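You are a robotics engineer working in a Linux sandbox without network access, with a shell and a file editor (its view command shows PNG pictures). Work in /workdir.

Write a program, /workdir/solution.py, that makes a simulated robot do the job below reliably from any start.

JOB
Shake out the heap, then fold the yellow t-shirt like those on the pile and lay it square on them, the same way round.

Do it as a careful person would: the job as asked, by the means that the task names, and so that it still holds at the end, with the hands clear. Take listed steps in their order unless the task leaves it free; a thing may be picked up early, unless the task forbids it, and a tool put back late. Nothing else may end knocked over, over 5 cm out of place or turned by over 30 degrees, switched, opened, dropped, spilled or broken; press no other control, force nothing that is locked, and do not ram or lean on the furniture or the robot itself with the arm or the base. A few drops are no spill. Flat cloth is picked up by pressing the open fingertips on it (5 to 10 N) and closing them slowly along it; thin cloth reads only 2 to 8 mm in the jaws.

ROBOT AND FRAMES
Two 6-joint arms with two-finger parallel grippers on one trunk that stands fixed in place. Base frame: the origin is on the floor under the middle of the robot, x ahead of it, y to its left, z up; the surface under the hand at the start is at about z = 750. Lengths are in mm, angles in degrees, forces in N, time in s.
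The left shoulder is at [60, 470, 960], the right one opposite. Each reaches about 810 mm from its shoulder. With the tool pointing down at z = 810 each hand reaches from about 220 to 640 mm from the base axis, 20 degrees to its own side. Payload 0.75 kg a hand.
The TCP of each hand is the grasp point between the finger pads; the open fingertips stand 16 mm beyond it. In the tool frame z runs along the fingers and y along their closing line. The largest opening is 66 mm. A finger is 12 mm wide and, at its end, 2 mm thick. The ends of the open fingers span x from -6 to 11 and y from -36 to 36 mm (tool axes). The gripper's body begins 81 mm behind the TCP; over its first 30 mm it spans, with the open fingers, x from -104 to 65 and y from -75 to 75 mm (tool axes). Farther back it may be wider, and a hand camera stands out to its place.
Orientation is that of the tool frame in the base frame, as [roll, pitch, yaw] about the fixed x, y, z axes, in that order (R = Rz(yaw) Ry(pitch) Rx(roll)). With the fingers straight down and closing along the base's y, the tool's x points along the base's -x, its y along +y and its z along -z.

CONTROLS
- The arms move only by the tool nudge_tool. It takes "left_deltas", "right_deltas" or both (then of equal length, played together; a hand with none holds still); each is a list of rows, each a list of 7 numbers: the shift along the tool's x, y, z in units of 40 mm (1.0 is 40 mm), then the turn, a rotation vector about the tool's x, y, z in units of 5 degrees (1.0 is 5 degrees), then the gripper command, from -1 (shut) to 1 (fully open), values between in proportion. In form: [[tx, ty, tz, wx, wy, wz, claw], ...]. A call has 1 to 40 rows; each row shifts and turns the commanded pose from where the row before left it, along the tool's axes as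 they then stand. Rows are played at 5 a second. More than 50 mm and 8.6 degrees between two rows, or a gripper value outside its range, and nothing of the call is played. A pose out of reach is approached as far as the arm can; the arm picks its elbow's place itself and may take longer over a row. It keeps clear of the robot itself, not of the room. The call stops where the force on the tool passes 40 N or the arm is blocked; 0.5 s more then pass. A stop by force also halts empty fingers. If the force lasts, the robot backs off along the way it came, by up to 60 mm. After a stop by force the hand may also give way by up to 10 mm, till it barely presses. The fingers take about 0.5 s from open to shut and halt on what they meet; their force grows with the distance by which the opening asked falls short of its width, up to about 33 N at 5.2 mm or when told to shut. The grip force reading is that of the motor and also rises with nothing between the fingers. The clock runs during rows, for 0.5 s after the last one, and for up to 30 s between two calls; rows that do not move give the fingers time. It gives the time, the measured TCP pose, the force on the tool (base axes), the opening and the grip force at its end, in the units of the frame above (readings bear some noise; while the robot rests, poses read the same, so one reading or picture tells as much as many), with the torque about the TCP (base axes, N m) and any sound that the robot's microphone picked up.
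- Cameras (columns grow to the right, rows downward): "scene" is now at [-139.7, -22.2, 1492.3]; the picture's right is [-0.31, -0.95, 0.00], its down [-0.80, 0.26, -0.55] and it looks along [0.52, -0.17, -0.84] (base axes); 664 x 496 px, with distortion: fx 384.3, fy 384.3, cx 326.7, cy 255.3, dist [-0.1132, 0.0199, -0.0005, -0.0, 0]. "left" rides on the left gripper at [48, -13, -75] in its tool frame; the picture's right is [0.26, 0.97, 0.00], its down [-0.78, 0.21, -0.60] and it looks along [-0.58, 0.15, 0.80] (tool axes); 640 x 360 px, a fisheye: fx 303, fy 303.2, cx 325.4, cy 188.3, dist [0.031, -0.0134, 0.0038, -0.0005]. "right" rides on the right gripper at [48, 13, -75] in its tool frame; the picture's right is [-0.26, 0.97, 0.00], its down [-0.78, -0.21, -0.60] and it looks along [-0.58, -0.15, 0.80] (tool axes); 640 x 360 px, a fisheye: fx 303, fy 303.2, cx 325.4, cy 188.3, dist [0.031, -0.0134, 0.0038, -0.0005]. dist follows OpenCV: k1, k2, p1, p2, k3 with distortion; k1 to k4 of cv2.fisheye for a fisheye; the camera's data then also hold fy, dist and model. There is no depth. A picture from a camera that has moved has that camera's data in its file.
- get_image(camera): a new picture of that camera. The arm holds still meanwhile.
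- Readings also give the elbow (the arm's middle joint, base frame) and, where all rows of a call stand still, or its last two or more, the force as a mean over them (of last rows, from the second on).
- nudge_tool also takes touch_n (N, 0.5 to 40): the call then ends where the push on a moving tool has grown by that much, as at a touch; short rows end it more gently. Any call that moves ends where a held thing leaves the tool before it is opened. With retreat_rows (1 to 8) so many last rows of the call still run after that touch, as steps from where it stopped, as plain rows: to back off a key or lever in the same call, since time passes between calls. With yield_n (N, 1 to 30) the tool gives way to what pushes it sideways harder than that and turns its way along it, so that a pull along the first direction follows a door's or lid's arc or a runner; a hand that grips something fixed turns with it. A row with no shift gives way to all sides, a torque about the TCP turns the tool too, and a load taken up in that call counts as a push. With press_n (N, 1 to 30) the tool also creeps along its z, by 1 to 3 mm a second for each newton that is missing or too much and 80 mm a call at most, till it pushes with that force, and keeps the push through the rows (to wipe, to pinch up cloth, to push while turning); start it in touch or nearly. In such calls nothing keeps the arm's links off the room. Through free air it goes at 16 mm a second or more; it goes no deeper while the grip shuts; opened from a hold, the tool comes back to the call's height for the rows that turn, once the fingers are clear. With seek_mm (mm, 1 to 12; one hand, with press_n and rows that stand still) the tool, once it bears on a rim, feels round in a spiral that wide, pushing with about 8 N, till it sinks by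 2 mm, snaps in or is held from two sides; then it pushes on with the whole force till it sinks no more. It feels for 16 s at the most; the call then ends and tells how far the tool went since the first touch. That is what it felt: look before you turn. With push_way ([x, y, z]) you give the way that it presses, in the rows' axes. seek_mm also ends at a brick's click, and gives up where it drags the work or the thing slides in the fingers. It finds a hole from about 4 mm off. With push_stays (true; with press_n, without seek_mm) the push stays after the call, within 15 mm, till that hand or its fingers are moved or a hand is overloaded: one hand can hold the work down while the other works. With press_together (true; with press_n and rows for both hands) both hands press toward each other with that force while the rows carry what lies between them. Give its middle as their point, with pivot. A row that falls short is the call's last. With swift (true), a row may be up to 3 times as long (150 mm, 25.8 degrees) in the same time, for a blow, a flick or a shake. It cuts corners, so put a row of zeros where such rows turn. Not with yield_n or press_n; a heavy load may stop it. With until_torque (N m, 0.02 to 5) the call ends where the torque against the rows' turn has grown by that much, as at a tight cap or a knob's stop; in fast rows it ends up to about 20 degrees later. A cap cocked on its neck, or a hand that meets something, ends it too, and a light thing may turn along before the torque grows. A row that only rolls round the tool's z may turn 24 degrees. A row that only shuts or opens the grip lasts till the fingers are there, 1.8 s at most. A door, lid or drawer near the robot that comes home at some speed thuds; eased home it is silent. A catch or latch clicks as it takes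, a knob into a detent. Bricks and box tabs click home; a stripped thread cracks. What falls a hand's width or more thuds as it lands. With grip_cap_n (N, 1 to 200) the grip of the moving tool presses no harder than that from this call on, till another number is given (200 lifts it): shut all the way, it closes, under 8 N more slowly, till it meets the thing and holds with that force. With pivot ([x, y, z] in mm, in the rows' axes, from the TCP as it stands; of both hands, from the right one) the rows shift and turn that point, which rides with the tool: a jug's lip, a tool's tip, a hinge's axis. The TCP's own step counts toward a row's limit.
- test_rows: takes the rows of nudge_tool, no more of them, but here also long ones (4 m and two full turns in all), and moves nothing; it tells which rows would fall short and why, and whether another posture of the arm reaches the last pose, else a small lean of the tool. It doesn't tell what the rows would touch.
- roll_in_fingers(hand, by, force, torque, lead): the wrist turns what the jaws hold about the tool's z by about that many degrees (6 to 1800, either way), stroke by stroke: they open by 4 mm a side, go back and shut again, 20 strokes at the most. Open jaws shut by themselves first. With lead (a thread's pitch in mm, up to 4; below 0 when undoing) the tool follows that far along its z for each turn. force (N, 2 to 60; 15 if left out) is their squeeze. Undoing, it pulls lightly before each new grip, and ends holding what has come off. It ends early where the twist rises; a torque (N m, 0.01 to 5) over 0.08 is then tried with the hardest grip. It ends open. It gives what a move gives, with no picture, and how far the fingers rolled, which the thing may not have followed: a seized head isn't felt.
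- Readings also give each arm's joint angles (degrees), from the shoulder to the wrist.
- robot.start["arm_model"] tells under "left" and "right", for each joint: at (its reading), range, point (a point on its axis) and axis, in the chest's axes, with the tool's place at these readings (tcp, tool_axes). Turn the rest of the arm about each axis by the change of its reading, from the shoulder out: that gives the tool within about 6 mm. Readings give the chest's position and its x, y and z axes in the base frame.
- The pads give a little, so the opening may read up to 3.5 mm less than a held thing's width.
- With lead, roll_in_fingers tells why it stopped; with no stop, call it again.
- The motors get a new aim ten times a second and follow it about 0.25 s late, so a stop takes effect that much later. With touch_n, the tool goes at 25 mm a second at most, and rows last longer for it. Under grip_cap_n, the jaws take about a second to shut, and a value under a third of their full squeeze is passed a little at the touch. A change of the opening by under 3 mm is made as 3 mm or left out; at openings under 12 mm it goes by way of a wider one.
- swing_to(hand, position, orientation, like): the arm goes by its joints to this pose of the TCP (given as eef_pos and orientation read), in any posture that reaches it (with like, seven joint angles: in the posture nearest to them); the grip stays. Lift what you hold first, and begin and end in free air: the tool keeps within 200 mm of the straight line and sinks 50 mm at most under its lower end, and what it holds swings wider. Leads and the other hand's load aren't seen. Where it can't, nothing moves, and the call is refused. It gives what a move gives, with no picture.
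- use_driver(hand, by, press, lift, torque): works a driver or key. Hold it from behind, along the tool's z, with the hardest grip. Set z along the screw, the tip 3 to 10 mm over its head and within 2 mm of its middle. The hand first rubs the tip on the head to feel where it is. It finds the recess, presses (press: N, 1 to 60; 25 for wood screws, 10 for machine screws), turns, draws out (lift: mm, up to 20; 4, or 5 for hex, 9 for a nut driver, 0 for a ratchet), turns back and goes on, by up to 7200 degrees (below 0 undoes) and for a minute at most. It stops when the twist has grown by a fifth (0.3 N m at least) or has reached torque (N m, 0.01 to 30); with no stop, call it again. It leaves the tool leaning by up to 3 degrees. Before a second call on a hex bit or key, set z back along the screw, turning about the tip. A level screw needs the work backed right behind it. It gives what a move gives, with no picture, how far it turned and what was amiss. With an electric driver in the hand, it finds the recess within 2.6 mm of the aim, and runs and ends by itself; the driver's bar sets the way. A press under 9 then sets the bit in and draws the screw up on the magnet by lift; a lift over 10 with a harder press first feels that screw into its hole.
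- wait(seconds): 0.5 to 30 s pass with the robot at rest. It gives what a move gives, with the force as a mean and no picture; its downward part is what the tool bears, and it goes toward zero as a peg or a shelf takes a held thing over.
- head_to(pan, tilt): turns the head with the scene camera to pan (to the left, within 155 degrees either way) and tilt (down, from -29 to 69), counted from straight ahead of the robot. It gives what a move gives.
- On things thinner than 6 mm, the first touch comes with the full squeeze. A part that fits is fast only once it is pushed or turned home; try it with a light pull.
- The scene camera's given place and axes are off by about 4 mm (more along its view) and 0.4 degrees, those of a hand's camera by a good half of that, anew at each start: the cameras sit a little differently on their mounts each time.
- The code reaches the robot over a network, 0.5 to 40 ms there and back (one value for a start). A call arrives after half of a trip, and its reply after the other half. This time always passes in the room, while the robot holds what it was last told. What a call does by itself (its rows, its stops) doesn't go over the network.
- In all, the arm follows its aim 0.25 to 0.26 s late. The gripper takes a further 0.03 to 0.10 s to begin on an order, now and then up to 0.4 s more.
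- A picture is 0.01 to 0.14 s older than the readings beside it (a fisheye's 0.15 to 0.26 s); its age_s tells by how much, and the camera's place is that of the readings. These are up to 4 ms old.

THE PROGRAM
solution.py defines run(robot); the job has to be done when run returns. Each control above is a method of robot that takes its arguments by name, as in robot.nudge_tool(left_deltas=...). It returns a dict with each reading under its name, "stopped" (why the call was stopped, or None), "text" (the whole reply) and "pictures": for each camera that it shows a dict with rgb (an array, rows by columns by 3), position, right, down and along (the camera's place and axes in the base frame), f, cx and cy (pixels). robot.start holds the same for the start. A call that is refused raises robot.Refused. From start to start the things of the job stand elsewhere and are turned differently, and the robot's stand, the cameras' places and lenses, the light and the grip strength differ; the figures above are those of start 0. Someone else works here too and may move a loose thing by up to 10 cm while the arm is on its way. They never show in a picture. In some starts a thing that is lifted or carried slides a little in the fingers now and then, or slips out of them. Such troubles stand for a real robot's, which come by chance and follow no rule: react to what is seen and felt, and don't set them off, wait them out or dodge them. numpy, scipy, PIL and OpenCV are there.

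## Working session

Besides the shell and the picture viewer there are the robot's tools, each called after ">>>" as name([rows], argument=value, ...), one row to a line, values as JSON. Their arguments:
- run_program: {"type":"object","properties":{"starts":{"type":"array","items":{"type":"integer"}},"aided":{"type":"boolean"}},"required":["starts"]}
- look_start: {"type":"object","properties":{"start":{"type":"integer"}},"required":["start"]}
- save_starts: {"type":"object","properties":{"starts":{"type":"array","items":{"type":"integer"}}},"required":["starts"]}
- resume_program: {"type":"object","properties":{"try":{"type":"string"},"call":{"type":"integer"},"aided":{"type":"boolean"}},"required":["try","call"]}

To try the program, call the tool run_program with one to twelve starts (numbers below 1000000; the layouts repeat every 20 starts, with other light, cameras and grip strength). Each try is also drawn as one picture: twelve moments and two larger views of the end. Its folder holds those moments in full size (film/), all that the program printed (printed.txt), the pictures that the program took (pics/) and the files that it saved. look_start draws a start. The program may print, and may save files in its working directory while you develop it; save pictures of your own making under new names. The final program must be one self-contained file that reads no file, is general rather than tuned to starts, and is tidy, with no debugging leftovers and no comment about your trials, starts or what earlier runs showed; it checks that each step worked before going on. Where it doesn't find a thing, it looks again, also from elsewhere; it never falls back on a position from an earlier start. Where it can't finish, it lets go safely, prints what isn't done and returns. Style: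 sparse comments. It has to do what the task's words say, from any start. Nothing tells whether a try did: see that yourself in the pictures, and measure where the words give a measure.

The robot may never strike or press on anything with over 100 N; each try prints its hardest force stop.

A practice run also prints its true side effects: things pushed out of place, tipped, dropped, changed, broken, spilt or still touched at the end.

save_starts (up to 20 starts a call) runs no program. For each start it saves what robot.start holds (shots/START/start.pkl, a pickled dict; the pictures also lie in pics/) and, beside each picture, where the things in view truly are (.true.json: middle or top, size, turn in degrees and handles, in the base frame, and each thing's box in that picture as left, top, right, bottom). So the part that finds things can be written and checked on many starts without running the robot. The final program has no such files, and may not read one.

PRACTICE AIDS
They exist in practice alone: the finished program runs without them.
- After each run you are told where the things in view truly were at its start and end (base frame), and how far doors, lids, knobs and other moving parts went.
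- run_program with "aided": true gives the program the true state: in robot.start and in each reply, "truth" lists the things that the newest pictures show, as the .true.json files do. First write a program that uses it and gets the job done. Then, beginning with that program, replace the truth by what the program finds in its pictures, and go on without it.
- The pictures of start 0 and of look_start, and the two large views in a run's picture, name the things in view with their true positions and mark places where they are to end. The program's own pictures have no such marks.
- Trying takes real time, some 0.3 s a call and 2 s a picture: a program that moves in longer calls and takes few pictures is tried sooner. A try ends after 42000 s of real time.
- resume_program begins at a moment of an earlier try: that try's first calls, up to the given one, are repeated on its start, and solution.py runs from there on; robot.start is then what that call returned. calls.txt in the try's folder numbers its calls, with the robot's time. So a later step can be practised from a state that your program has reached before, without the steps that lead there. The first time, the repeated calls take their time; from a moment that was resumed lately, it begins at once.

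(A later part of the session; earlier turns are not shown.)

```bash
cd /workdir; ls -R runs/003_start0 | head -50; cut -c1-260 runs/003_start0/printed.txt | grep -v "'name'" | head -120; cat runs/003_start0/calls.txt | cut -c1-200
```

```text
runs/003_start0:
calls.txt
film
film.png
pics
printed.txt
solution.py

runs/003_start0/film:
00_0s.png
01_5s.png
02_5s.png
03_5s.png
04_5s.png
05_13s.png
06_13s.png
07_16s.png
08_16s.png
09_21s.png
10_21s.png
11_21s.png

runs/003_start0/pics:
000_left.json
000_left.png
000_right.json
000_right.png
000_scene.json
000_scene.png
006_scene.json
006_scene.png
012_scene.json
012_scene.png
015_scene.json
015_scene.png
head_to dt 2.6 clock 1.2 stop None []
    left [ 336.8  108.  1046.9] err [-0.2 -0.2  0. ] [-0.1  0.  -0.1] F [-0.6, 0.7, -1.4] w 65.9 0.0
    right [ 300.5 -186.8 1106.4] err [-0.1 -0.1  0. ] [0. 0. 0.] F [-1.0, -1.7, -1.2] w 65.9 0.1
clock: 1.2
left_eef_pos: [336.8, 108.0, 1046.9]
left_orientation: [179.1, -0.8, 179.8]
left_contact_force: [-0.6, 0.7, -1.4]
left_ft_torque: [-0.1, 0.04, 0.0]
left_gripper_width: 65.9
left_finger_force: 0.0
left_joint angles: [52.6, 20.6, 0.0, 64.3, 0.1, 96.4, 52.4]
left_elbow: [158.0, 342.0, 1220.0]
right_eef_pos: [300.5, -186.8, 1106.4]
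right_orientation: [-179.2, -0.6, -179.8]
right_contact_force: [-1.0, -1.7, -1.2]
right_ft_torque: [0.07, 0.01, 0.01]
right_gripper_width: 65.9
right_finger_force: 0.1
right_joint angles: [49.7, 3.8, 0.0, 76.4, 0.0, 100.8, 49.4]
right_elbow: [110.9, -409.0, 1254.8]
chest position: [0.1, 0.2, 960.1]
chest axes: [[1.0, 0.0, 0.0], [0.0, 1.0, 0.0], [0.0, 0.0, 1.0]]
head pan, tilt: [0.0, 54.1]
nudge_tool dt 5.4 clock 3.8 stop None []
    left [ 248.7  518.7 1091.5] err [-1.3 -1.3 -8.5] [-1.2  0.4  0.1] F [-0.8, -1.1, -5.0] w 65.9 0.0
    right [ 249.5 -520.9 1097.4] err [-0.5 -0.9 -2.6] [0.9 0.  0. ] F [4.0, 0.0, 3.3] w 65.9 0.1
clock: 3.8
left_eef_pos: [248.7, 518.7, 1091.5]
left_orientation: [-178.8, -0.4, -179.9]
left_contact_force: [-0.8, -1.1, -5.0]
left_ft_torque: [0.07, -0.05, 0.09]
left_gripper_width: 65.9
left_finger_force: 0.0
left_joint angles: [-15.5, -30.3, 0.0, 112.2, 1.1, 98.8, -15.3]
left_elbow: [-36.2, 443.0, 1249.1]
right_eef_pos: [249.5, -520.9, 1097.4]
right_orientation: [179.1, 0.0, -180.0]
right_contact_force: [4.0, 0.0, 3.3]
right_ft_torque: [-0.03, 0.08, -0.07]
right_gripper_width: 65.9
right_finger_force: 0.1
right_joint angles: [-15.9, -30.1, 0.0, 111.0, 0.8, 99.4, -15.8]
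right_elbow: [-35.2, -443.1, 1249.1]
left joints allow a turn about the tool's z of: [160.0, -190.0]
right joints allow a turn about the tool's z of: [190.0, -150.0]
chest position: [0.1, 0.2, 960.1]
chest axes: [[1.0, 0.0, 0.0], [0.0, 1.0, 0.0], [0.0, 0.0, 1.0]]
head pan, tilt: [0.0, 54.1]
nudge_tool dt 1.5 clock 4.5 stop None []
    left [ 248.7  518.8 1091.7] err [-1.3 -1.2 -8.3] [-1.3  0.3  0. ] F [-0.1, -2.4, -2.9] w 65.9 0.0
    right [ 249.3 -520.9 1097.4] err [-0.7 -0.9 -2.6] [0.9 0.  0.1] F [4.9, 0.7, 2.1] w 65.9 0.0
nudge_tool dt 1.6 clock 5.2 stop None []
    left [ 248.8  518.8 1091.8] err [-1.2 -1.2 -8.2] [-1.3  0.3  0. ] F [-0.5, -3.0, -3.2] w 65.9 0.0
    right [ 249.3 -520.9 1097.3] err [-0.7 -0.9 -2.7] [0.9 0.  0.1] F [4.7, 0.7, 2.5] w 65.9 0.1
get_image dt 2.7 clock None stop None ['scene']
    left [ 248.8  518.8 1091.8] err [-1.2 -1.2 -8.2] [-1.3  0.3  0. ] F [-0.5, -3.0, -3.2] w 65.9 0.0
    right [ 249.3 -520.9 1097.3] err [-0.7 -0.9 -2.7] [0.9 0.  0.1] F [4.7, 0.7, 2.5] w 65.9 0.1
taken dict_keys(['stopped', 'text', 'taken', 'truth', 'pictures'])
nudge_tool dt 7.0 clock 8.6 stop None []
    left [334.6 -28.9 899.1] err [-3.4  4.1 -0.9] [ 0.1 -0.1 -0.2] F [-5.9, 10.2, -0.8] w 65.9 0.0
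    right [ 249.1 -520.9 1097.1] err [-0.9 -0.9 -2.9] [1.  0.  0.1] F [2.8, 1.1, 2.8] w 65.9 0.0
nudge_tool dt 15.9 clock 9.9 stop None []
    left [338.5 -37.4 806.7] err [ 0.5 -4.4  6.7] [-0.6 -0.4 -0.3] F [0.2, -0.1, 3.2] w 65.9 0.1
    right [ 249.  -520.9 1097. ] err [-1.  -0.9 -3. ] [1.  0.  0.1] F [2.9, 1.1, 1.8] w 65.9 0.1
nudge_tool dt 80.1 clock 12.9 stop None []
    left [337.8 -35.3 802.8] err [-0.2 -2.3  2.8] [-0.1 -0.2 -0. ] F [-2.3, 3.9, 2.6] w 8.2 26.4
    right [ 248.9 -521.2 1097. ] err [-1.1 -1.2 -3. ] [1.  0.  0.1] F [2.5, 1.3, 1.8] w 65.9 0.0
nudge_tool dt 80.5 clock 16.5 stop None []
    left [ 400.8  117.8 1291.2] err [ 0.8 -2.2 -8.8] [ 0.5  0.9 -0.1] F [0.5, -2.2, -2.4] w 8.0 26.7
    right [ 248.8 -521.2 1096.9] err [-1.2 -1.2 -3.1] [1.  0.  0.1] F [2.8, 0.3, 1.8] w 65.9 0.1
get_image dt 1.2 clock None stop None ['scene']
    left [ 400.8  117.8 1291.2] err [ 0.8 -2.2 -8.8] [ 0.5  0.9 -0.1] F [0.5, -2.2, -2.4] w 8.0 26.7
    right [ 248.8 -521.2 1096.9] err [-1.2 -1.2 -3.1] [1.  0.  0.1] F [2.8, 0.3, 1.8] w 65.9 0.1
nudge_tool dt 26.1 clock 18.0 stop None []
    left [ 395.9  121.  1105. ] err [-4.1  1.   5. ] [-0.7  0.1  0. ] F [-0.3, -0.8, 2.7] w 8.0 26.3
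    right [ 248.7 -521.2 1096.9] err [-1.3 -1.2 -3.1] [1.  0.  0.1] F [2.2, -0.3, 1.2] w 65.9 0.1
nudge_tool dt 50.8 clock 20.5 stop None []
    left [401.9 411.1 805.3] err [ 1.9 -8.9  5.3] [-1.2 -0.4 -0.1] F [-0.6, 0.2, 3.2] w 8.0 26.1
    right [ 248.7 -521.2 1096.8] err [-1.3 -1.2 -3.2] [1.  0.  0.1] F [2.7, 0.8, 1.5] w 65.9 0.2
get_image dt 1.8 clock None stop None ['scene']
    left [401.9 411.1 805.3] err [ 1.9 -8.9  5.3] [-1.2 -0.4 -0.1] F [-0.6, 0.2, 3.2] w 8.0 26.1
    right [ 248.7 -521.2 1096.8] err [-1.3 -1.2 -3.2] [1.  0.  0.1] F [2.7, 0.8, 1.5] w 65.9 0.2
1 1.2 s head_to
2 3.8 s nudge_tool
3 4.5 s nudge_tool
4 5.2 s nudge_tool
5 5.2 s get_image
6 8.6 s nudge_tool
7 9.9 s nudge_tool
8 12.9 s nudge_tool
9 16.5 s nudge_tool
10 16.5 s get_image
11 18.0 s nudge_tool
12 20.5 s nudge_tool
13 20.6 s get_image
```

View /workdir/runs/003_start0/film.png

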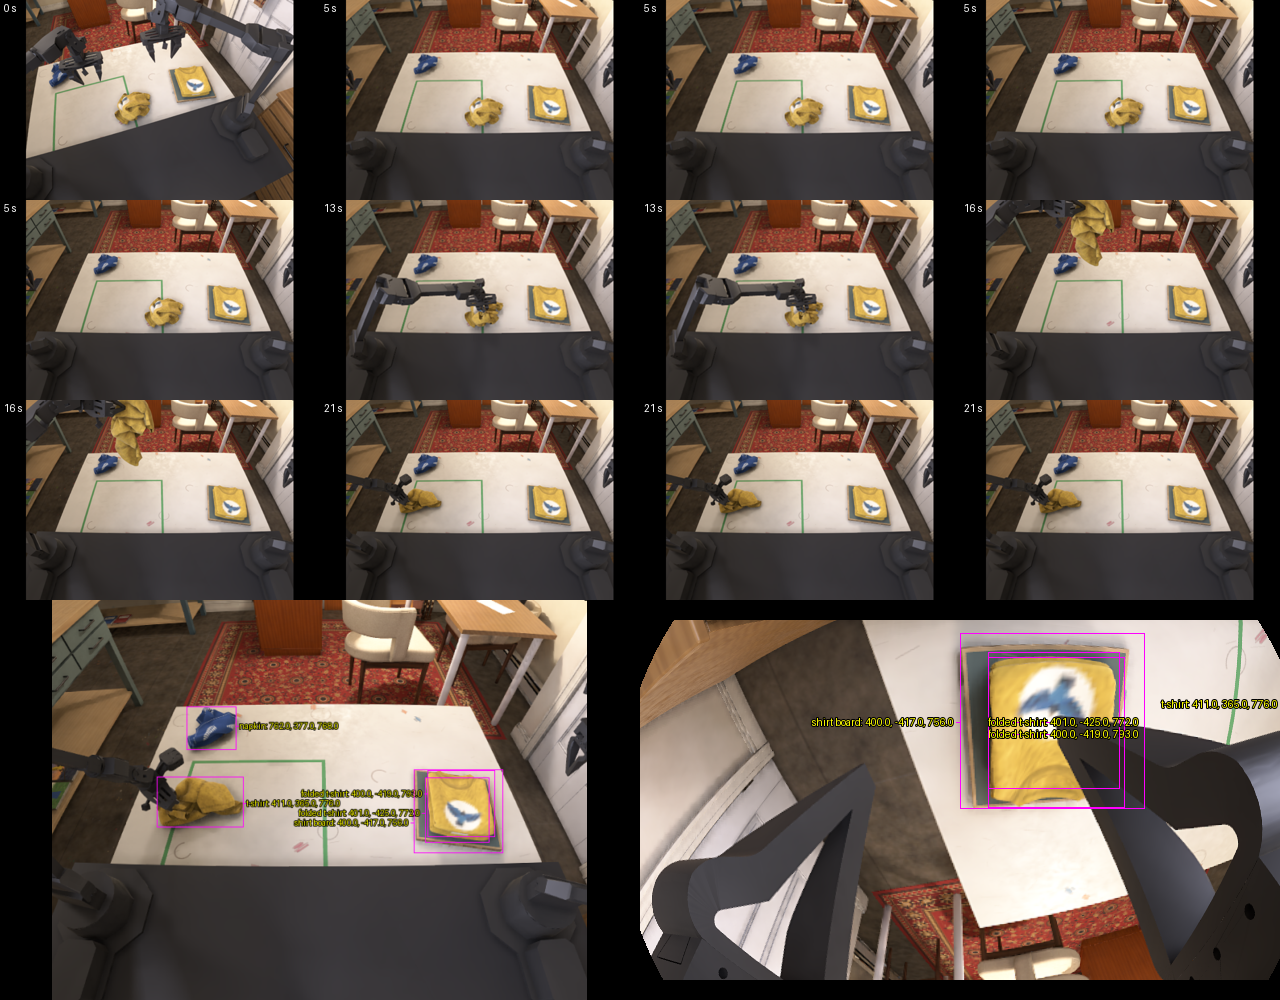

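```bash
cd /workdir; which gcc g++ cc clang tcc rustc go as ld; cat > lib/base0.py <<'E'
import time, json
import numpy as np
from scipy.spatial.transform import Rotation as Rot

SH = {'left': np.array([60., 470, 960]), 'right': np.array([60., -470, 960])}
DOWN = np.diag([-1., 1, -1])
T0 = time.time()

def rot(axis, deg):
    a = np.asarray(axis, float)
    return Rot.from_rotvec(a / np.linalg.norm(a) * np.radians(deg)).as_matrix()

def ori(yaw, tilt):
    return rot([0, 0, 1], yaw) @ rot([0, -1, 0], tilt) @ DOWN

def radial(h, p):
    return np.degrees(np.arctan2(p[1] - SH[h][1], p[0] - SH[h][0]))

def need(h, p, yaw, lo=0, lim=585):
    for t in np.arange(lo, 120, 1.):
        if np.linalg.norm(np.asarray(p) - 216 * ori(yaw, t)[:, 2] - SH[h]) < lim: return t
    return 90.

def P(h, p, g, yaw=None, lo=0):
    yaw = radial(h, p) if yaw is None else yaw
    return np.array(p, float), ori(yaw, need(h, p, yaw, lo)), g

class Bot:
    def __init__(s, robot):
        s.r = robot; s.last = robot.start; s.truth = robot.start.get('truth')
        s.cmd = {h: s.pose(h) for h in SH}
        s.grip = {h: s.last[h + '_gripper_width'] / 33 - 1 if s.last[h + '_gripper_width'] > 12 else -1 for h in SH}
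    def pose(s, h):
        R = Rot.from_euler('xyz', s.last[h + '_orientation'], degrees=True).as_matrix()
        return np.array(s.last[h + '_eef_pos'], float) + 16 * R[:, 2], R
    def shirt(s):
        return [t for t in s.truth if t['name'] == 't-shirt'][0]
    def call(s, name, tag='', **k):
        t = time.time(); r = getattr(s.r, name)(**k)
        if 'left_eef_pos' in r: s.last = r
        if r.get('truth'): s.truth = r['truth']
        print(name, tag, 'dt %.1f' % (time.time() - t), time.strftime('%H:%M:%S'), 'clock', r.get('clock'), 'stop', r.get('stopped'))
        if 'left_eef_pos' in r:
            for h in SH:
                p, R = s.pose(h)
                print('   ', h[0], np.round(p), 'err', np.round(p - s.cmd[h][0], 1), np.round(np.degrees(Rot.from_matrix(R @ s.cmd[h][1].T).as_rotvec()), 1), 'F', s.last[h + '_contact_force'], 'w', s.last[h + '_gripper_width'], s.last[h + '_finger_force'])
            for t in r.get('truth', []) or []:
                if t.get('name') == 't-shirt': print('    ', np.array(t['own_corners'], int).tolist(), t['neck'], t['lies_open'], t['top_z'])
        return r
    def path(s, tag, *legs, **k):
        """legs: dict(left=(p,R,g), right=..., step=, n=)"""
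        rows = {h: [] for h in SH}
        used = [h for h in SH if any(h in l for l in legs)]
        big = 3 if k.get('swift') else 1
        for leg in legs:
            n = leg.get('n', 1)
            goal = {h: leg.get(h, (*s.cmd[h], s.grip[h])) for h in used}
            for h, (p, R, g) in goal.items():
                p0, R0 = s.cmd[h]
                d = np.linalg.norm((p - 16 * R[:, 2]) - (p0 - 16 * R0[:, 2]))
                n = max(n, d / leg.get('step', 46 * big), np.degrees(Rot.from_matrix(R0.T @ R).magnitude()) / (8.3 * big))
            n = int(np.ceil(n - 1e-6))
            for h, (p, R, g) in goal.items():
                p0, R0 = s.cmd[h]; w = Rot.from_matrix(R0.T @ R).as_rotvec() / n
                Rc = R0; g0 = s.grip[h]
                for i in range(n):
                    Rn = Rc @ Rot.from_rotvec(w).as_matrix()
                    d = (p - p0) / n - 16 * (Rn[:, 2] - Rc[:, 2])
                    rows[h].append([float(x) for x in (*(Rc.T @ d / 40), *(np.degrees(w) / 5), np.clip(g0 + (g - g0) * (i + 1) / n, -1, 1))])
                    Rc = Rn
                s.cmd[h] = (np.array(p, float), R); s.grip[h] = g
        for i in range(0, len(rows[used[0]]), 40):
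            r = s.call('nudge_tool', tag, **{h + '_deltas': rows[h][i:i + 40] for h in used}, **k)
        return r
    def at(s, h, d=(0, 0, 0), g=None):
        return s.cmd[h][0] + np.array(d, float), s.cmd[h][1], s.grip[h] if g is None else g
    def snap(s, cam='scene'):
        return s.call('get_image', camera=cam)['pictures'][cam]
E
cat lib/base0.py > solution.py; cat >> solution.py <<'E'

def run(robot):
    b = Bot(robot)
    t = b.shirt()
    var = {338: 0, 483: 1, 445: 2}[int(t['centre'][0])]
    b.call('head_to', pan=0, tilt=42)
    c = np.array(t['centre']); oc = np.array(t['own_corners'])
    G = {}
    for h, q in (('right', oc[2]), ('left', oc[3])):
        d = (c - q)[:2]; G[h] = q[:2] + 12 * d / np.linalg.norm(d)
    b.path('above', {h: P(h, [*G[h], 860], 0.4, lo=20) for h in SH})
    b.snap('left'); b.snap('right')
    b.path('down', dict({h: b.at(h, (0, 0, -110)) for h in SH}, step=40))
    b.path('press', {h: b.at(h, (0, 0, -7)) for h in SH})
    b.path('press', {h: b.at(h, (0, 0, -7)) for h in SH})
    b.snap('left'); b.snap('right')
    b.path('shut', dict({h: b.at(h, (0, 0, -.1), -1) for h in SH}, n=5))
    yc = 80; S = {'left': 1, 'right': -1}
    def both(x, half, z, lo=45):
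        return {h: P(h, [x, yc + S[h] * half, z], -1, lo=lo) for h in SH}
    b.path('lift', {h: b.at(h, (0, 0, 100)) for h in SH}, both(480, 190, 1270, 60))
    b.snap()
    half = 190
    while half < 300 and b.shirt()['neck'][2] < 1235:
        half += 20
        b.path('stretch', both(480, half, 1270, 60))
    b.snap()
    b.path('shake', both(480, half, 1330, 60), {}, both(480, half, 1210, 60), {}, both(480, half, 1330, 60), {}, both(480, half, 1210, 60), {}, both(480, half, 1270, 60), dict(n=2), swift=True)
    b.snap()
    if var == 0:
        b.path('out', both(660, half, 1220, 80))
        b.path('lay', both(640, half, 1130, 70), both(300, half, 790, 10))
    else:
        b.path('back', both(330, half, 1250, 50))
        b.path('fling', both(630, half, 1200, 60), dict(n=var - 1, **both(630, half, 1100, 60)), both(520, half, 920, 45), both(300, half, 790, 20), swift=True)
    b.snap()
    b.path('open', {h: b.at(h, (0, 0, -20)) for h in SH}, {h: b.at(h, (0, 0, -1), 0.5) for h in SH}, dict(n=1), {h: b.at(h, (0, S[h] * 30, 100)) for h in SH},
           {h: P(h, [260, S[h] * 520, 1050], 1, yaw=0) for h in SH})
    b.call('head_to', pan=0, tilt=54)
    b.snap()
E
```

```text
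which: no gcc in (/usr/local/sbin:/usr/local/bin:/usr/sbin:/usr/bin:/sbin:/bin)
which: no g++ in (/usr/local/sbin:/usr/local/bin:/usr/sbin:/usr/bin:/sbin:/bin)
which: no cc in (/usr/local/sbin:/usr/local/bin:/usr/sbin:/usr/bin:/sbin:/bin)
which: no clang in (/usr/local/sbin:/usr/local/bin:/usr/sbin:/usr/bin:/sbin:/bin)
which: no tcc in (/usr/local/sbin:/usr/local/bin:/usr/sbin:/usr/bin:/sbin:/bin)
which: no rustc in (/usr/local/sbin:/usr/local/bin:/usr/sbin:/usr/bin:/sbin:/bin)
which: no go in (/usr/local/sbin:/usr/local/bin:/usr/sbin:/usr/bin:/sbin:/bin)
which: no as in (/usr/local/sbin:/usr/local/bin:/usr/sbin:/usr/bin:/sbin:/bin)
which: no ld in (/usr/local/sbin:/usr/local/bin:/usr/sbin:/usr/bin:/sbin:/bin)
```

>>> run_program(starts=[0,5,9], aided=true)

```text
start 0: the program ran to its end; ended at 29 s after 27 calls; force stops 0; side effects: bird shirt is still touched; picture: runs/004_start0/film.png
truly, at the start (base frame, mm): t-shirt middle [338.0, -33.0, 780.0], its own corners (two of the hem, then the upper outer ends) [[312.0, -38.0, 762.0], [333.0, -50.0, 751.0], [383.0, -129.0, 751.0], [327.0, 71.0, 766.0]], the middle of its top edge [391.0, -21.0, 752.0], 22% lying open; folded t-shirt middle [400.0, -419.0, 793.0], turned -99.0 degrees; folded t-shirt middle [401.0, -425.0, 772.0], turned -100.0 degrees; shirt board middle [400.0, -417.0, 756.0], turned -99.0 degrees
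truly, at the end (base frame, mm): t-shirt middle [304.0, 262.0, 761.0], its own corners (two of the hem, then the upper outer ends) [[506.0, 188.0, 754.0], [237.0, 14.0, 759.0], [239.0, 195.0, 766.0], [310.0, 450.0, 777.0]], the middle of its top edge [356.0, 271.0, 757.0], 56% lying open; folded t-shirt middle [400.0, -419.0, 793.0], turned -99.0 degrees; folded t-shirt middle [401.0, -425.0, 772.0], turned -100.0 degrees; shirt board middle [400.0, -417.0, 756.0], turned -99.0 degrees
244], [451, 327, 1266]] [489.0, 76.0, 1208.0] 0.18 1285.0
nudge_tool stretch dt 21.3 02:12:56 clock 17.3 stop stopped in row 1 (left hand): the arm was blocked; the commanded pose is now the measured one
    l [ 459.  306. 1262.] err [-20.6 -83.7  -7.7] [ -4.5   2.4 -12.1] F [-2.2, -5.2, -2.5] w 2.2 32.6
    r [ 441. -148. 1255.] err [-39.3  81.5 -15. ] [ 2.1  3.  10.5] F [-4.8, 4.0, -3.5] w 6.1 22.8
     [[444, 143, 1013], [431, -117, 1037], [437, -151, 1243], [442, 313, 1265]] [458.0, 77.0, 1194.0] 0.15 1284.0
get_image  dt 2.0 02:12:58 clock None stop None
nudge_tool shake dt 61.4 02:14:00 clock 20.5 stop None
    l [ 457.  301. 1261.] err [-23.2 -88.6  -8.9] [ -4.1   2.6 -11.9] F [-5.4, -4.6, -6.4] w 2.2 32.7
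    r [ 439. -151. 1257.] err [-41.2  79.1 -13.5] [ 2.   3.3 10.6] F [-8.1, 2.9, -7.5] w 6.1 22.3
     [[443, 136, 1011], [428, -126, 1038], [436, -153, 1245], [439, 308, 1264]] [468.0, 72.0, 1192.0] 0.17 1285.0
get_image  dt 1.3 02:14:01 clock None stop None
nudge_tool out dt 26.2 02:14:27 clock 22.0 stop None
    l [ 637.  279. 1201.] err [ -23.4 -111.5  -19. ] [ -3.5   3.  -10.4] F [-8.2, 0.0, -3.8] w 2.2 33.7
    r [ 621. -131. 1194.] err [-39.   99.1 -26.3] [1.  3.5 9. ] F [-8.7, -5.1, -5.0] w 5.9 22.3
     [[655, 137, 933], [638, -136, 974], [623, -133, 1182], [620, 291, 1200]] [656.0, 73.0, 1116.0] 0.15 1221.0
nudge_tool lay dt 62.8 02:15:30 clock 25.1 stop None
    l [278. 311. 798.] err [-22.3 -79.4   8.1] [ -4.8  -0.3 -10.3] F [0.6, -11.8, 3.2] w 2.2 33.1
    r [ 259. -161.  797.] err [-41.3  69.5   7.3] [ 4.2 -0.   9. ] F [1.1, 13.8, 0.2] w 6.1 22.4
     [[471, 139, 754], [431, -140, 752], [252, -169, 790], [267, 319, 807]] [312.0, 69.0, 756.0] 0.5 819.0
get_image  dt 1.5 02:15:31 clock None stop None
nudge_tool open dt 47.4 02:16:19 clock 28.3 stop None
    l [ 262.  471. 1040.] err [  2.  -49.2 -10.1] [-4.1  1.7 -9.6] F [-5.0, -1.7, -3.5] w 65.9 0.1
    r [ 264. -471. 1034.] err [  3.8  48.9 -16.3] [2.3 2.5 8.3] F [-2.1, 0.7, -3.4] w 65.6 0.1
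     [[506, 188, 754], [237, 14, 759], [239, 195, 766], [310, 450, 777]] [356.0, 271.0, 757.0] 0.56 802.0
head_to  dt 13.6 02:16:32 clock 29.4 stop None
    l [ 262.  471. 1040.] err [  1.8 -48.8  -9.7] [-4.1  1.8 -9.7] F [-2.9, -3.2, -3.5] w 65.9 0.0
    r [ 264. -471. 1035.] err [  4.   48.7 -15.5] [2.2 2.4 8.4] F [-1.4, 2.2, -2.4] w 65.6 0.0
     [[506, 188, 754], [237, 14, 759], [239, 195, 766], [310, 450, 777]] [356.0, 271.0, 757.0] 0.56 802.0
get_image  dt 1.4 02:16:34 clock None stop None

start 5: the program ran to its end; ended at 35 s after 27 calls; force stops 0; side effects: bird shirt is still touched; picture: runs/004_start5/film.png
truly, at the start (base frame, mm): t-shirt middle [483.0, 81.0, 780.0], its own corners (two of the hem, then the upper outer ends) [[458.0, 71.0, 762.0], [481.0, 63.0, 751.0], [546.0, -4.0, 751.0], [451.0, 180.0, 766.0]], the middle of its top edge [533.0, 103.0, 752.0], 22% lying open; folded t-shirt middle [436.0, -307.0, 793.0], turned -93.0 degrees; folded t-shirt middle [437.0, -309.0, 772.0], turned -94.0 degrees; shirt board middle [435.0, -306.0, 756.0], turned -93.0 degrees
truly, at the end (base frame, mm): t-shirt middle [303.0, 31.0, 764.0], its own corners (two of the hem, then the upper outer ends) [[476.0, 139.0, 756.0], [421.0, -168.0, 757.0], [247.0, -163.0, 766.0], [269.0, 310.0, 788.0]], the middle of its top edge [326.0, 68.0, 756.0], 52% lying open; folded t-shirt middle [437.0, -309.0, 772.0], turned -94.0 degrees; folded t-shirt middle [436.0, -307.0, 793.0], turned -93.0 degrees; shirt board middle [435.0, -306.0, 756.0], turned -93.0 degrees
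.0, 78.0, 1195.0] 0.18 1280.0
nudge_tool stretch dt 16.6 02:15:31 clock 26.4 stop stopped in row 1 (left hand): the arm was blocked; the commanded pose is now the measured one
    l [ 460.  302. 1262.] err [-20.1 -87.8  -7.6] [ -4.4   2.3 -12.2] F [-4.3, -4.7, -4.0] w 3.0 33.5
    r [ 437. -148. 1255.] err [-43.   81.6 -15.1] [ 2.6  3.3 11.1] F [-3.3, 2.7, -5.4] w 6.1 26.2
     [[445, 152, 1011], [427, -129, 1033], [434, -147, 1242], [445, 307, 1260]] [456.0, 77.0, 1174.0] 0.15 1275.0
get_image  dt 1.4 02:15:32 clock None stop None
nudge_tool shake dt 52.9 02:16:25 clock 29.6 stop None
    l [ 454.  306. 1261.] err [-26.1 -84.4  -8.5] [ -4.6   2.6 -12.2] F [-7.1, -8.5, -8.9] w 3.0 32.6
    r [ 439. -147. 1254.] err [-41.4  83.5 -16.1] [ 2.6  3.4 11.1] F [-4.5, 4.6, -3.9] w 6.1 26.1
     [[439, 151, 1007], [421, -117, 1029], [435, -145, 1241], [440, 310, 1259]] [466.0, 80.0, 1174.0] 0.17 1275.0
get_image  dt 1.4 02:16:26 clock None stop None
nudge_tool back dt 26.2 02:16:53 clock 31.0 stop None
    l [ 312.  317. 1248.] err [-18.2 -73.5  -1.6] [ -6.1   2.7 -14.1] F [5.3, -20.5, 5.8] w 3.0 33.4
    r [ 287. -161. 1238.] err [-42.8  69.1 -11.7] [ 3.3  3.8 12.2] F [9.0, 24.6, 4.8] w 6.1 26.4
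     [[247, 144, 1015], [238, -110, 1029], [284, -162, 1225], [299, 324, 1248]] [309.0, 78.0, 1175.0] 0.24 1262.0
nudge_tool fling dt 37.3 02:17:30 clock 33.1 stop None
    l [282. 307. 799.] err [-17.9 -82.6   8.6] [ -4.2  -0.2 -11.2] F [6.0, -15.1, -4.5] w 2.7 32.9
    r [ 258. -159.  796.] err [-42.   70.7   6.4] [4.7 0.1 9.6] F [3.1, 15.5, 2.2] w 6.1 25.6
     [[476, 139, 756], [421, -168, 757], [249, -163, 786], [269, 312, 803]] [326.0, 68.0, 756.0] 0.52 818.0
get_image  dt 1.3 02:17:31 clock None stop None
nudge_tool open dt 14.2 02:17:46 clock 33.8 stop None
    l [282. 306. 785.] err [  22.  -214.2 -265.3] [ -9.  -20.9 -28.6] F [4.8, -11.3, -0.4] w 2.7 33.2
    r [ 257. -159.  777.] err [  -3.2  360.9 -272.9] [ 13.5 -20.1  53.1] F [3.9, 14.4, 1.1] w 6.1 25.0
     [[476, 139, 756], [421, -168, 757], [248, -163, 767], [269, 310, 788]] [326.0, 68.0, 756.0] 0.52 804.0
head_to  dt 20.1 02:18:06 clock 34.9 stop None
    l [282. 306. 784.] err [  21.6 -214.2 -265.7] [ -9.1 -20.7 -28.4] F [2.8, -10.1, -0.8] w 2.7 32.8
    r [ 257. -159.  776.] err [  -3.3  361.  -274. ] [ 13.6 -20.1  53.1] F [3.3, 13.7, 1.5] w 6.1 25.7
     [[476, 139, 756], [421, -168, 757], [247, -163, 766], [269, 310, 788]] [326.0, 68.0, 756.0] 0.52 804.0
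get_image  dt 1.5 02:18:07 clock None stop None

start 9: the program ran to its end; ended at 26 s after 27 calls; force stops 0; side effects: bird shirt is still touched; picture: runs/004_start9/film.png
truly, at the start (base frame, mm): t-shirt middle [445.0, -23.0, 780.0], its own corners (two of the hem, then the upper outer ends) [[419.0, -27.0, 762.0], [439.0, -40.0, 751.0], [488.0, -120.0, 751.0], [436.0, 81.0, 766.0]], the middle of its top edge [499.0, -13.0, 752.0], 22% lying open; folded t-shirt middle [382.0, -354.0, 793.0], turned -94.0 degrees; folded t-shirt middle [384.0, -356.0, 772.0], turned -95.0 degrees; shirt board middle [382.0, -352.0, 756.0], turned -94.0 degrees
truly, at the end (base frame, mm): t-shirt middle [509.0, 374.0, 770.0], its own corners (two of the hem, then the upper outer ends) [[604.0, 406.0, 807.0], [478.0, 422.0, 752.0], [542.0, 337.0, 751.0], [291.0, 390.0, 778.0]], the middle of its top edge [524.0, 376.0, 795.0], 28% lying open; folded t-shirt middle [384.0, -356.0, 772.0], turned -95.0 degrees; folded t-shirt middle [382.0, -354.0, 793.0], turned -94.0 degrees; shirt board middle [382.0, -352.0, 756.0], turned -94.0 degrees
265.] err [ 3.3 -1.9 -4.6] [0.3 0.6 0.1] F [-1.0, -1.1, -1.5] w 0.0 19.6
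     [[523, 379, 937], [471, 288, 788], [501, 212, 840], [471, 377, 1257]] [553.0, 340.0, 1047.0] 0.13 1274.0
nudge_tool stretch dt 10.7 02:12:48 clock 17.5 stop None
    l [ 487.  392. 1262.] err [ 6.8  1.8 -8.4] [-0.4  1.1 -0. ] F [6.9, -2.0, 6.1] w 3.3 16.3
    r [ 487. -230. 1262.] err [ 6.6  0.4 -8.3] [0.4 1.1 0. ] F [6.8, 4.8, 6.7] w 0.0 19.8
     [[541, 523, 967], [471, 463, 782], [570, 431, 822], [474, 396, 1254]] [557.0, 448.0, 1054.0] 0.12 1270.0
get_image  dt 2.1 02:12:50 clock None stop None
nudge_tool shake dt 43.1 02:13:33 clock 20.7 stop None
    l [ 480.  396. 1257.] err [  0.4   5.9 -12.5] [-0.4  1.1 -0. ] F [-5.5, 2.1, -7.4] w 3.3 16.0
    r [ 481. -231. 1266.] err [ 0.9 -0.7 -3.8] [ 0.2  0.6 -0.1] F [-7.1, -4.1, -8.5] w 0.0 19.4
     [[553, 395, 937], [498, 419, 778], [480, 318, 813], [467, 400, 1250]] [549.0, 371.0, 1040.0] 0.12 1266.0
get_image  dt 1.5 02:13:34 clock None stop None
nudge_tool back dt 18.0 02:13:53 clock 22.1 stop None
    l [ 333.  393. 1247.] err [ 2.7  2.9 -3. ] [-0.6  0.1  0.3] F [2.7, 0.4, 4.3] w 3.3 16.0
    r [ 334. -231. 1249.] err [ 4.1 -0.9 -0.7] [ 0.2 -0.2 -0.1] F [4.5, 1.6, 5.3] w 0.0 19.3
     [[356, 396, 920], [329, 409, 769], [278, 324, 805], [320, 402, 1243]] [377.0, 368.0, 1024.0] 0.12 1256.0
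nudge_tool fling dt 33.2 02:14:26 clock 24.2 stop None
    l [307. 388. 788.] err [ 6.5 -1.8 -2.3] [-0.8 -0.5  0.3] F [0.9, -0.2, 3.9] w 3.3 16.4
    r [ 311. -229.  798.] err [10.6  0.9  8.4] [ 0.9 -0.2 -0.2] F [0.7, 1.1, 2.9] w 0.0 20.1
     [[606, 406, 806], [478, 422, 752], [542, 337, 751], [293, 390, 790]] [526.0, 376.0, 795.0] 0.28 831.0
get_image  dt 1.5 02:14:27 clock None stop None
nudge_tool open dt 10.1 02:14:37 clock 25.0 stop None
    l [304. 388. 777.] err [  44.5 -131.7 -273.5] [ -3.7 -20.2 -17.3] F [2.7, 0.3, 2.9] w 3.3 16.2
    r [ 309. -229.  777.] err [  49.2  290.5 -273.1] [  8.4 -19.4  44.2] F [2.3, -0.2, 3.3] w 0.0 19.6
     [[604, 406, 807], [478, 422, 752], [542, 337, 751], [291, 390, 779]] [524.0, 376.0, 795.0] 0.28 832.0
head_to  dt 15.2 02:14:53 clock 26.1 stop None
    l [304. 388. 776.] err [  44.3 -131.7 -273.7] [ -3.7 -20.2 -17.2] F [2.4, 1.3, 4.1] w 3.3 16.2
    r [ 309. -229.  776.] err [  48.8  290.7 -273.7] [  8.3 -19.5  44.4] F [2.2, -0.1, 4.1] w 0.0 20.0
     [[604, 406, 807], [478, 422, 752], [542, 337, 751], [291, 390, 778]] [524.0, 376.0, 795.0] 0.28 832.0
get_image  dt 1.7 02:14:54 clock None stop None
```

```bash
cd /workdir; head -60 runs/004_start0/printed.txt | cut -c1-170; echo; grep -A3 -E "press|shut|lift" runs/004_start9/printed.txt | cut -c1-170;  grep -A3 -E "press|shut|lift" runs/004_start5/printed.txt | cut -c1-170; ls runs/004_start0/pics/*.png
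```

```text
head_to  dt 3.3 02:06:29 clock 1.3 stop None
    l [ 336.  108. 1031.] err [-0.3 -0.2 -0. ] [-0.1  0.1 -0.1] F [-0.7, 0.8, -1.4] w 65.9 0.0
    r [ 300. -187. 1090.] err [-0.1 -0.1  0. ] [0. 0. 0.] F [-1.0, -1.7, -1.2] w 65.9 0.1
     [[312, -38, 762], [333, -50, 751], [383, -129, 751], [327, 71, 766]] [391.0, -21.0, 752.0] 0.22 850.0
nudge_tool above dt 4.8 02:06:34 clock 3.4 stop None
    l [333.  60. 866.] err [4.5 0.6 5.5] [-0.2 -0.5  0.6] F [0.6, -0.7, 2.1] w 46.1 0.0
    r [ 376. -114.  866.] err [-1.8  3.6  5.6] [ 0.2 -0.4 -0.1] F [-0.8, 1.9, 2.3] w 46.7 0.1
     [[312, -38, 762], [333, -50, 751], [383, -129, 751], [327, 71, 766]] [391.0, -21.0, 752.0] 0.22 850.0
get_image  dt 3.0 02:06:37 clock None stop None
get_image  dt 3.1 02:06:40 clock None stop None
nudge_tool down dt 13.7 02:06:54 clock 4.5 stop None
    l [333.  58. 755.] err [ 4.5 -1.2  4.9] [-0.2 -0.6  0.2] F [1.5, -0.7, 2.9] w 46.1 0.2
    r [ 379. -112.  757.] err [0.8 5.7 6.6] [ 0.4 -0.5  0.2] F [0.0, 0.7, 4.2] w 46.7 0.1
     [[312, -38, 762], [333, -50, 751], [383, -129, 751], [326, 71, 765]] [391.0, -21.0, 752.0] 0.22 836.0
nudge_tool press dt 27.0 02:07:21 clock 5.3 stop None
    l [333.  56. 753.] err [ 5.2 -3.   9.9] [-0.6 -0.9  0.1] F [-3.0, 6.3, 9.9] w 46.1 0.1
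    r [ 381. -110.  755.] err [ 2.9  7.9 12.2] [ 1.  -1.1  0.2] F [-5.2, -4.5, 13.2] w 46.7 0.1
     [[312, -38, 761], [333, -50, 751], [385, -127, 750], [328, 72, 758]] [391.0, -21.0, 752.0] 0.22 835.0
nudge_tool press dt 24.1 02:07:45 clock 6.0 stop None
    l [336.  52. 753.] err [ 7.5 -7.2 16.6] [-1.5 -1.3  0.3] F [-4.2, 7.9, 16.0] w 46.1 0.1
    r [ 384. -107.  755.] err [ 6.3 11.5 19. ] [ 1.7 -1.8  0.3] F [-7.1, -6.0, 19.8] w 46.7 0.1
     [[312, -38, 761], [333, -50, 751], [388, -124, 750], [330, 70, 755]] [391.0, -21.0, 752.0] 0.22 835.0
get_image  dt 3.0 02:07:48 clock None stop None
get_image  dt 2.1 02:07:50 clock None stop None
nudge_tool shut dt 77.7 02:09:08 clock 8.3 stop None
    l [332.  46. 753.] err [  3.3 -12.7  16.7] [-2.  -1.1 -0.4] F [-3.5, 1.5, 13.3] w 2.9 19.9
    r [ 391. -108.  755.] err [13.3  9.7 19.1] [ 2.1 -2.3 -0. ] F [0.0, -3.6, 16.9] w 6.2 23.8
     [[312, -39, 762], [333, -50, 751], [386, -116, 750], [324, 57, 760]] [392.0, -21.0, 752.0] 0.21 830.0
nudge_tool lift dt 125.1 02:11:13 clock 11.9 stop None
    l [ 478.  271. 1265.] err [-2.   1.3 -5.1] [-0.6  0.5 -0.4] F [-6.4, 0.8, -6.6] w 2.6 20.1
    r [ 476. -109. 1265.] err [-4.   0.7 -5. ] [-0.2  0.4  0.4] F [-7.8, -5.9, -9.3] w 6.1 22.5
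     [[500, 128, 976], [454, -127, 1047], [474, -112, 1254], [461, 279, 1267]] [504.0, 72.0, 1162.0] 0.15 1294.0
get_image  dt 2.7 02:11:15 clock None stop None
nudge_tool stretch dt 13.4 02:11:29 clock 12.6 stop None
    l [ 480.  285. 1266.] err [-0.4 -4.5 -4.1] [-0.4  0.5 -1. ] F [6.5, -4.5, 4.2] w 2.6 19.6
    r [ 480. -123. 1260.] err [  0.2   6.7 -10.5] [-0.6  1.1  0.6] F [8.1, 8.6, 7.8] w 6.1 22.3
     [[478, 136, 989], [464, -121, 1041], [478, -126, 1249], [462, 293, 1269]] [513.0, 75.0, 1176.0] 0.17 1287.0
nudge_tool stretch dt 15.6 02:11:44 clock 13.4 stop None
    l [ 479.  298. 1265.] err [ -0.6 -11.9  -4.8] [-0.8  0.8 -2. ] F [6.9, -7.5, 4.9] w 2.9 20.4
    r [ 475. -136. 1260.] err [-4.7 14.1 -9.8] [-0.3  1.2  1.6] F [8.3, 11.6, 6.4] w 6.1 22.9
     [[469, 137, 1006], [461, -120, 1044], [473, -138, 1249], [462, 305, 1268]] [498.0, 75.0, 1188.0] 0.17 1291.0
nudge_tool stretch dt 14.9 02:11:59 clock 14.2 stop None
    l [ 476.  306. 1265.] err [ -3.6 -24.2  -5.2] [-1.3  1.2 -3.4] F [5.3, -11.9, 5.8] w 3.0 20.7
    r [ 470. -146. 1260.] err [-10.4  24.3 -10.3] [-0.1  1.3  3. ] F [7.6, 15.1, 6.6] w 6.1 23.0
     [[468, 136, 1015], [460, -119, 1046], [467, -148, 1249], [459, 313, 1268]] [492.0, 74.0, 1197.0] 0.17 1290.0
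nudge_tool stretch dt 22.2 02:12:21 clock 15.4 stop None
    l [ 473.  314. 1265.] err [ -7.1 -35.7  -4.6] [-2.3  1.5 -5.1] F [6.0, -17.8, 4.9] w 2.2 32.8
    r [ 464. -152. 1257.] err [-16.3  37.6 -12.8] [0.4 1.9 4.6] F [8.4, 19.9, 6.5] w 6.2 23.3
     [[461, 137, 1021], [457, -114, 1045], [461, -155, 1246], [455, 322, 1268]] [495.0, 75.0, 1206.0] 0.18 1287.0
nudge_tool stretch dt 13.5 02:12:35 clock 16.1 stop None
    l [ 469.  320. 1263.] err [-10.9 -50.1  -6.9] [-2.8  1.9 -7.1] F [5.9, -23.3, 5.3] w 2.4 33.0
    r [ 458. -159. 1255.] err [-22.3  51.4 -14.7] [1.  2.3 6.5] F [8.8, 26.4, 6.1] w 6.4 23.5
     [[460, 137, 1025], [450, -113, 1044], [455, -161, 1244], [451, 327, 1266]] [489.0, 76.0, 1208.0] 0.18 1285.0
nudge_tool stretch dt 21.3 02:12:56 clock 17.3 stop stopped in row 1 (left hand): the arm was blocked; the commanded pose is now the measured one
    l [ 459.  306. 1262.] err [-20.6 -83.7  -7.7] [ -4.5   2.4 -12.1] F [-2.2, -5.2, -2.5] w 2.2 32.6
    r [ 441. -148. 1255.] err [-39.3  81.5 -15. ] [ 2.1  3.  10.5] F [-4.8, 4.0, -3.5] w 6.1 22.8
     [[444, 143, 1013], [431, -117, 1037], [437, -151, 1243], [442, 313, 1265]] [458.0, 77.0, 1194.0] 0.15 1284.0
get_image  dt 2.0 02:12:58 clock None stop None
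nudge_tool shake dt 61.4 02:14:00 clock 20.5 stop None
    l [ 457.  301. 1261.] err [-23.2 -88.6  -8.9] [ -4.1   2.6 -11.9] F [-5.4, -4.6, -6.4] w 2.2 32.7

nudge_tool press dt 25.7 02:07:19 clock 5.2 stop None
    l [438.  64. 757.] err [ 1.2 -5.3 13.7] [-0.9 -0.5 -0. ] F [-7.3, 7.1, 12.0] w 46.2 0.0
    r [ 488. -102.  756.] err [ 4.4  7.  13.3] [ 1.1 -0.9  0.1] F [-1.2, -2.8, 9.0] w 46.2 0.0
     [[419, -28, 761], [439, -40, 751], [490, -118, 750], [437, 81, 763]] [499.0, -12.0, 752.0] 0.22 824.0
nudge_tool press dt 22.3 02:07:41 clock 5.9 stop None
    l [441.  61. 757.] err [ 4.  -8.4 20.6] [-1.4 -1.1  0.1] F [-6.3, 8.0, 16.3] w 46.2 0.0
    r [ 490. -100.  756.] err [ 7.2  9.2 20.1] [ 1.5 -1.6  0.1] F [-6.6, -6.3, 17.1] w 46.2 0.0
     [[419, -28, 761], [439, -40, 751], [492, -117, 750], [440, 79, 759]] [499.0, -12.0, 752.0] 0.21 824.0
--
nudge_tool shut dt 91.8 02:09:19 clock 8.7 stop None
    l [440.  55. 756.] err [  3.  -13.8  20.4] [-2.  -1.5 -0.3] F [-5.4, 2.5, 11.1] w 4.0 18.2
    r [ 495. -102.  755.] err [11.9  7.5 19.5] [ 1.7 -2.  -0.1] F [-2.1, -3.8, 13.4] w 7.3 19.1
     [[421, -29, 761], [440, -41, 751], [490, -106, 750], [430, 63, 758]] [501.0, -14.0, 752.0] 0.21 821.0
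nudge_tool lift dt 116.7 02:11:16 clock 12.2 stop None
    l [ 481.  267. 1258.] err [  1.3  -3.5 -12.3] [ 0.   1.6 -0.6] F [1.0, -4.0, -1.6] w 3.7 18.4
    r [ 479. -111. 1264.] err [-0.6 -0.8 -5.9] [-0.5  0.9  0.2] F [-3.7, -1.9, -7.5] w 7.0 18.6
     [[501, 112, 976], [445, -98, 1051], [476, -112, 1257], [470, 274, 1251]] [513.0, 70.0, 1172.0] 0.15 1296.0
nudge_tool press dt 27.3 02:07:25 clock 5.7 stop None
    l [460. 163. 756.] err [ 5.4 -5.9 12.6] [-1.1 -0.9 -0. ] F [-7.2, 3.7, 14.3] w 45.2 0.1
    r [543.  10. 758.] err [ 4.   4.7 15.3] [ 1.  -0.4 -0.3] F [-5.6, -6.3, 9.0] w 46.0 0.0
     [[459, 70, 761], [481, 63, 751], [548, -3, 750], [455, 181, 757]] [533.0, 103.0, 752.0] 0.22 822.0
nudge_tool press dt 25.0 02:07:50 clock 6.4 stop None
    l [463. 161. 755.] err [ 8.4 -8.  19.3] [-1.6 -1.7 -0. ] F [-7.5, 5.7, 18.7] w 45.2 0.0
    r [545.  13. 758.] err [ 6.3  7.2 22.2] [ 1.6 -1.  -0.3] F [-9.8, -9.9, 12.6] w 46.0 0.0
     [[460, 70, 761], [482, 63, 751], [550, 0, 750], [457, 179, 757]] [534.0, 103.0, 752.0] 0.22 822.0
--
nudge_tool shut dt 309.3 02:13:03 clock 18.1 stop None
    l [464. 155. 756.] err [  9.2 -13.7  19.7] [-1.9 -2.2 -0.6] F [-3.3, -1.0, 13.7] w 4.2 21.5
    r [548.  13. 758.] err [ 8.8  7.5 21.8] [ 1.6 -1.6 -0.1] F [3.3, 2.5, 10.1] w 8.7 6.9
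     [[462, 69, 760], [483, 62, 751], [541, 12, 750], [451, 160, 759]] [537.0, 100.0, 752.0] 0.2 816.0
nudge_tool lift dt 73.4 02:14:16 clock 21.4 stop None
    l [ 481.  269. 1260.] err [  1.1  -1.  -10.4] [ 0.2  1.5 -0.1] F [0.4, -2.9, -3.6] w 3.0 32.8
    r [ 481. -104. 1255.] err [  0.5   5.7 -14.9] [-0.6  1.6  0.4] F [-0.9, 1.8, -4.2] w 6.1 26.3
     [[490, 141, 953], [418, -116, 1030], [478, -103, 1243], [467, 274, 1257]] [515.0, 82.0, 1141.0] 0.18 1276.0
runs/004_start0/pics/000_left.png
runs/004_start0/pics/000_right.png
runs/004_start0/pics/000_scene.png
runs/004_start0/pics/003_left.png
runs/004_start0/pics/004_right.png
runs/004_start0/pics/009_left.png
runs/004_start0/pics/010_right.png
runs/004_start0/pics/014_scene.png
runs/004_start0/pics/022_scene.png
runs/004_start0/pics/024_scene.png
runs/004_start0/pics/027_scene.png
runs/004_start0/pics/030_scene.png
```

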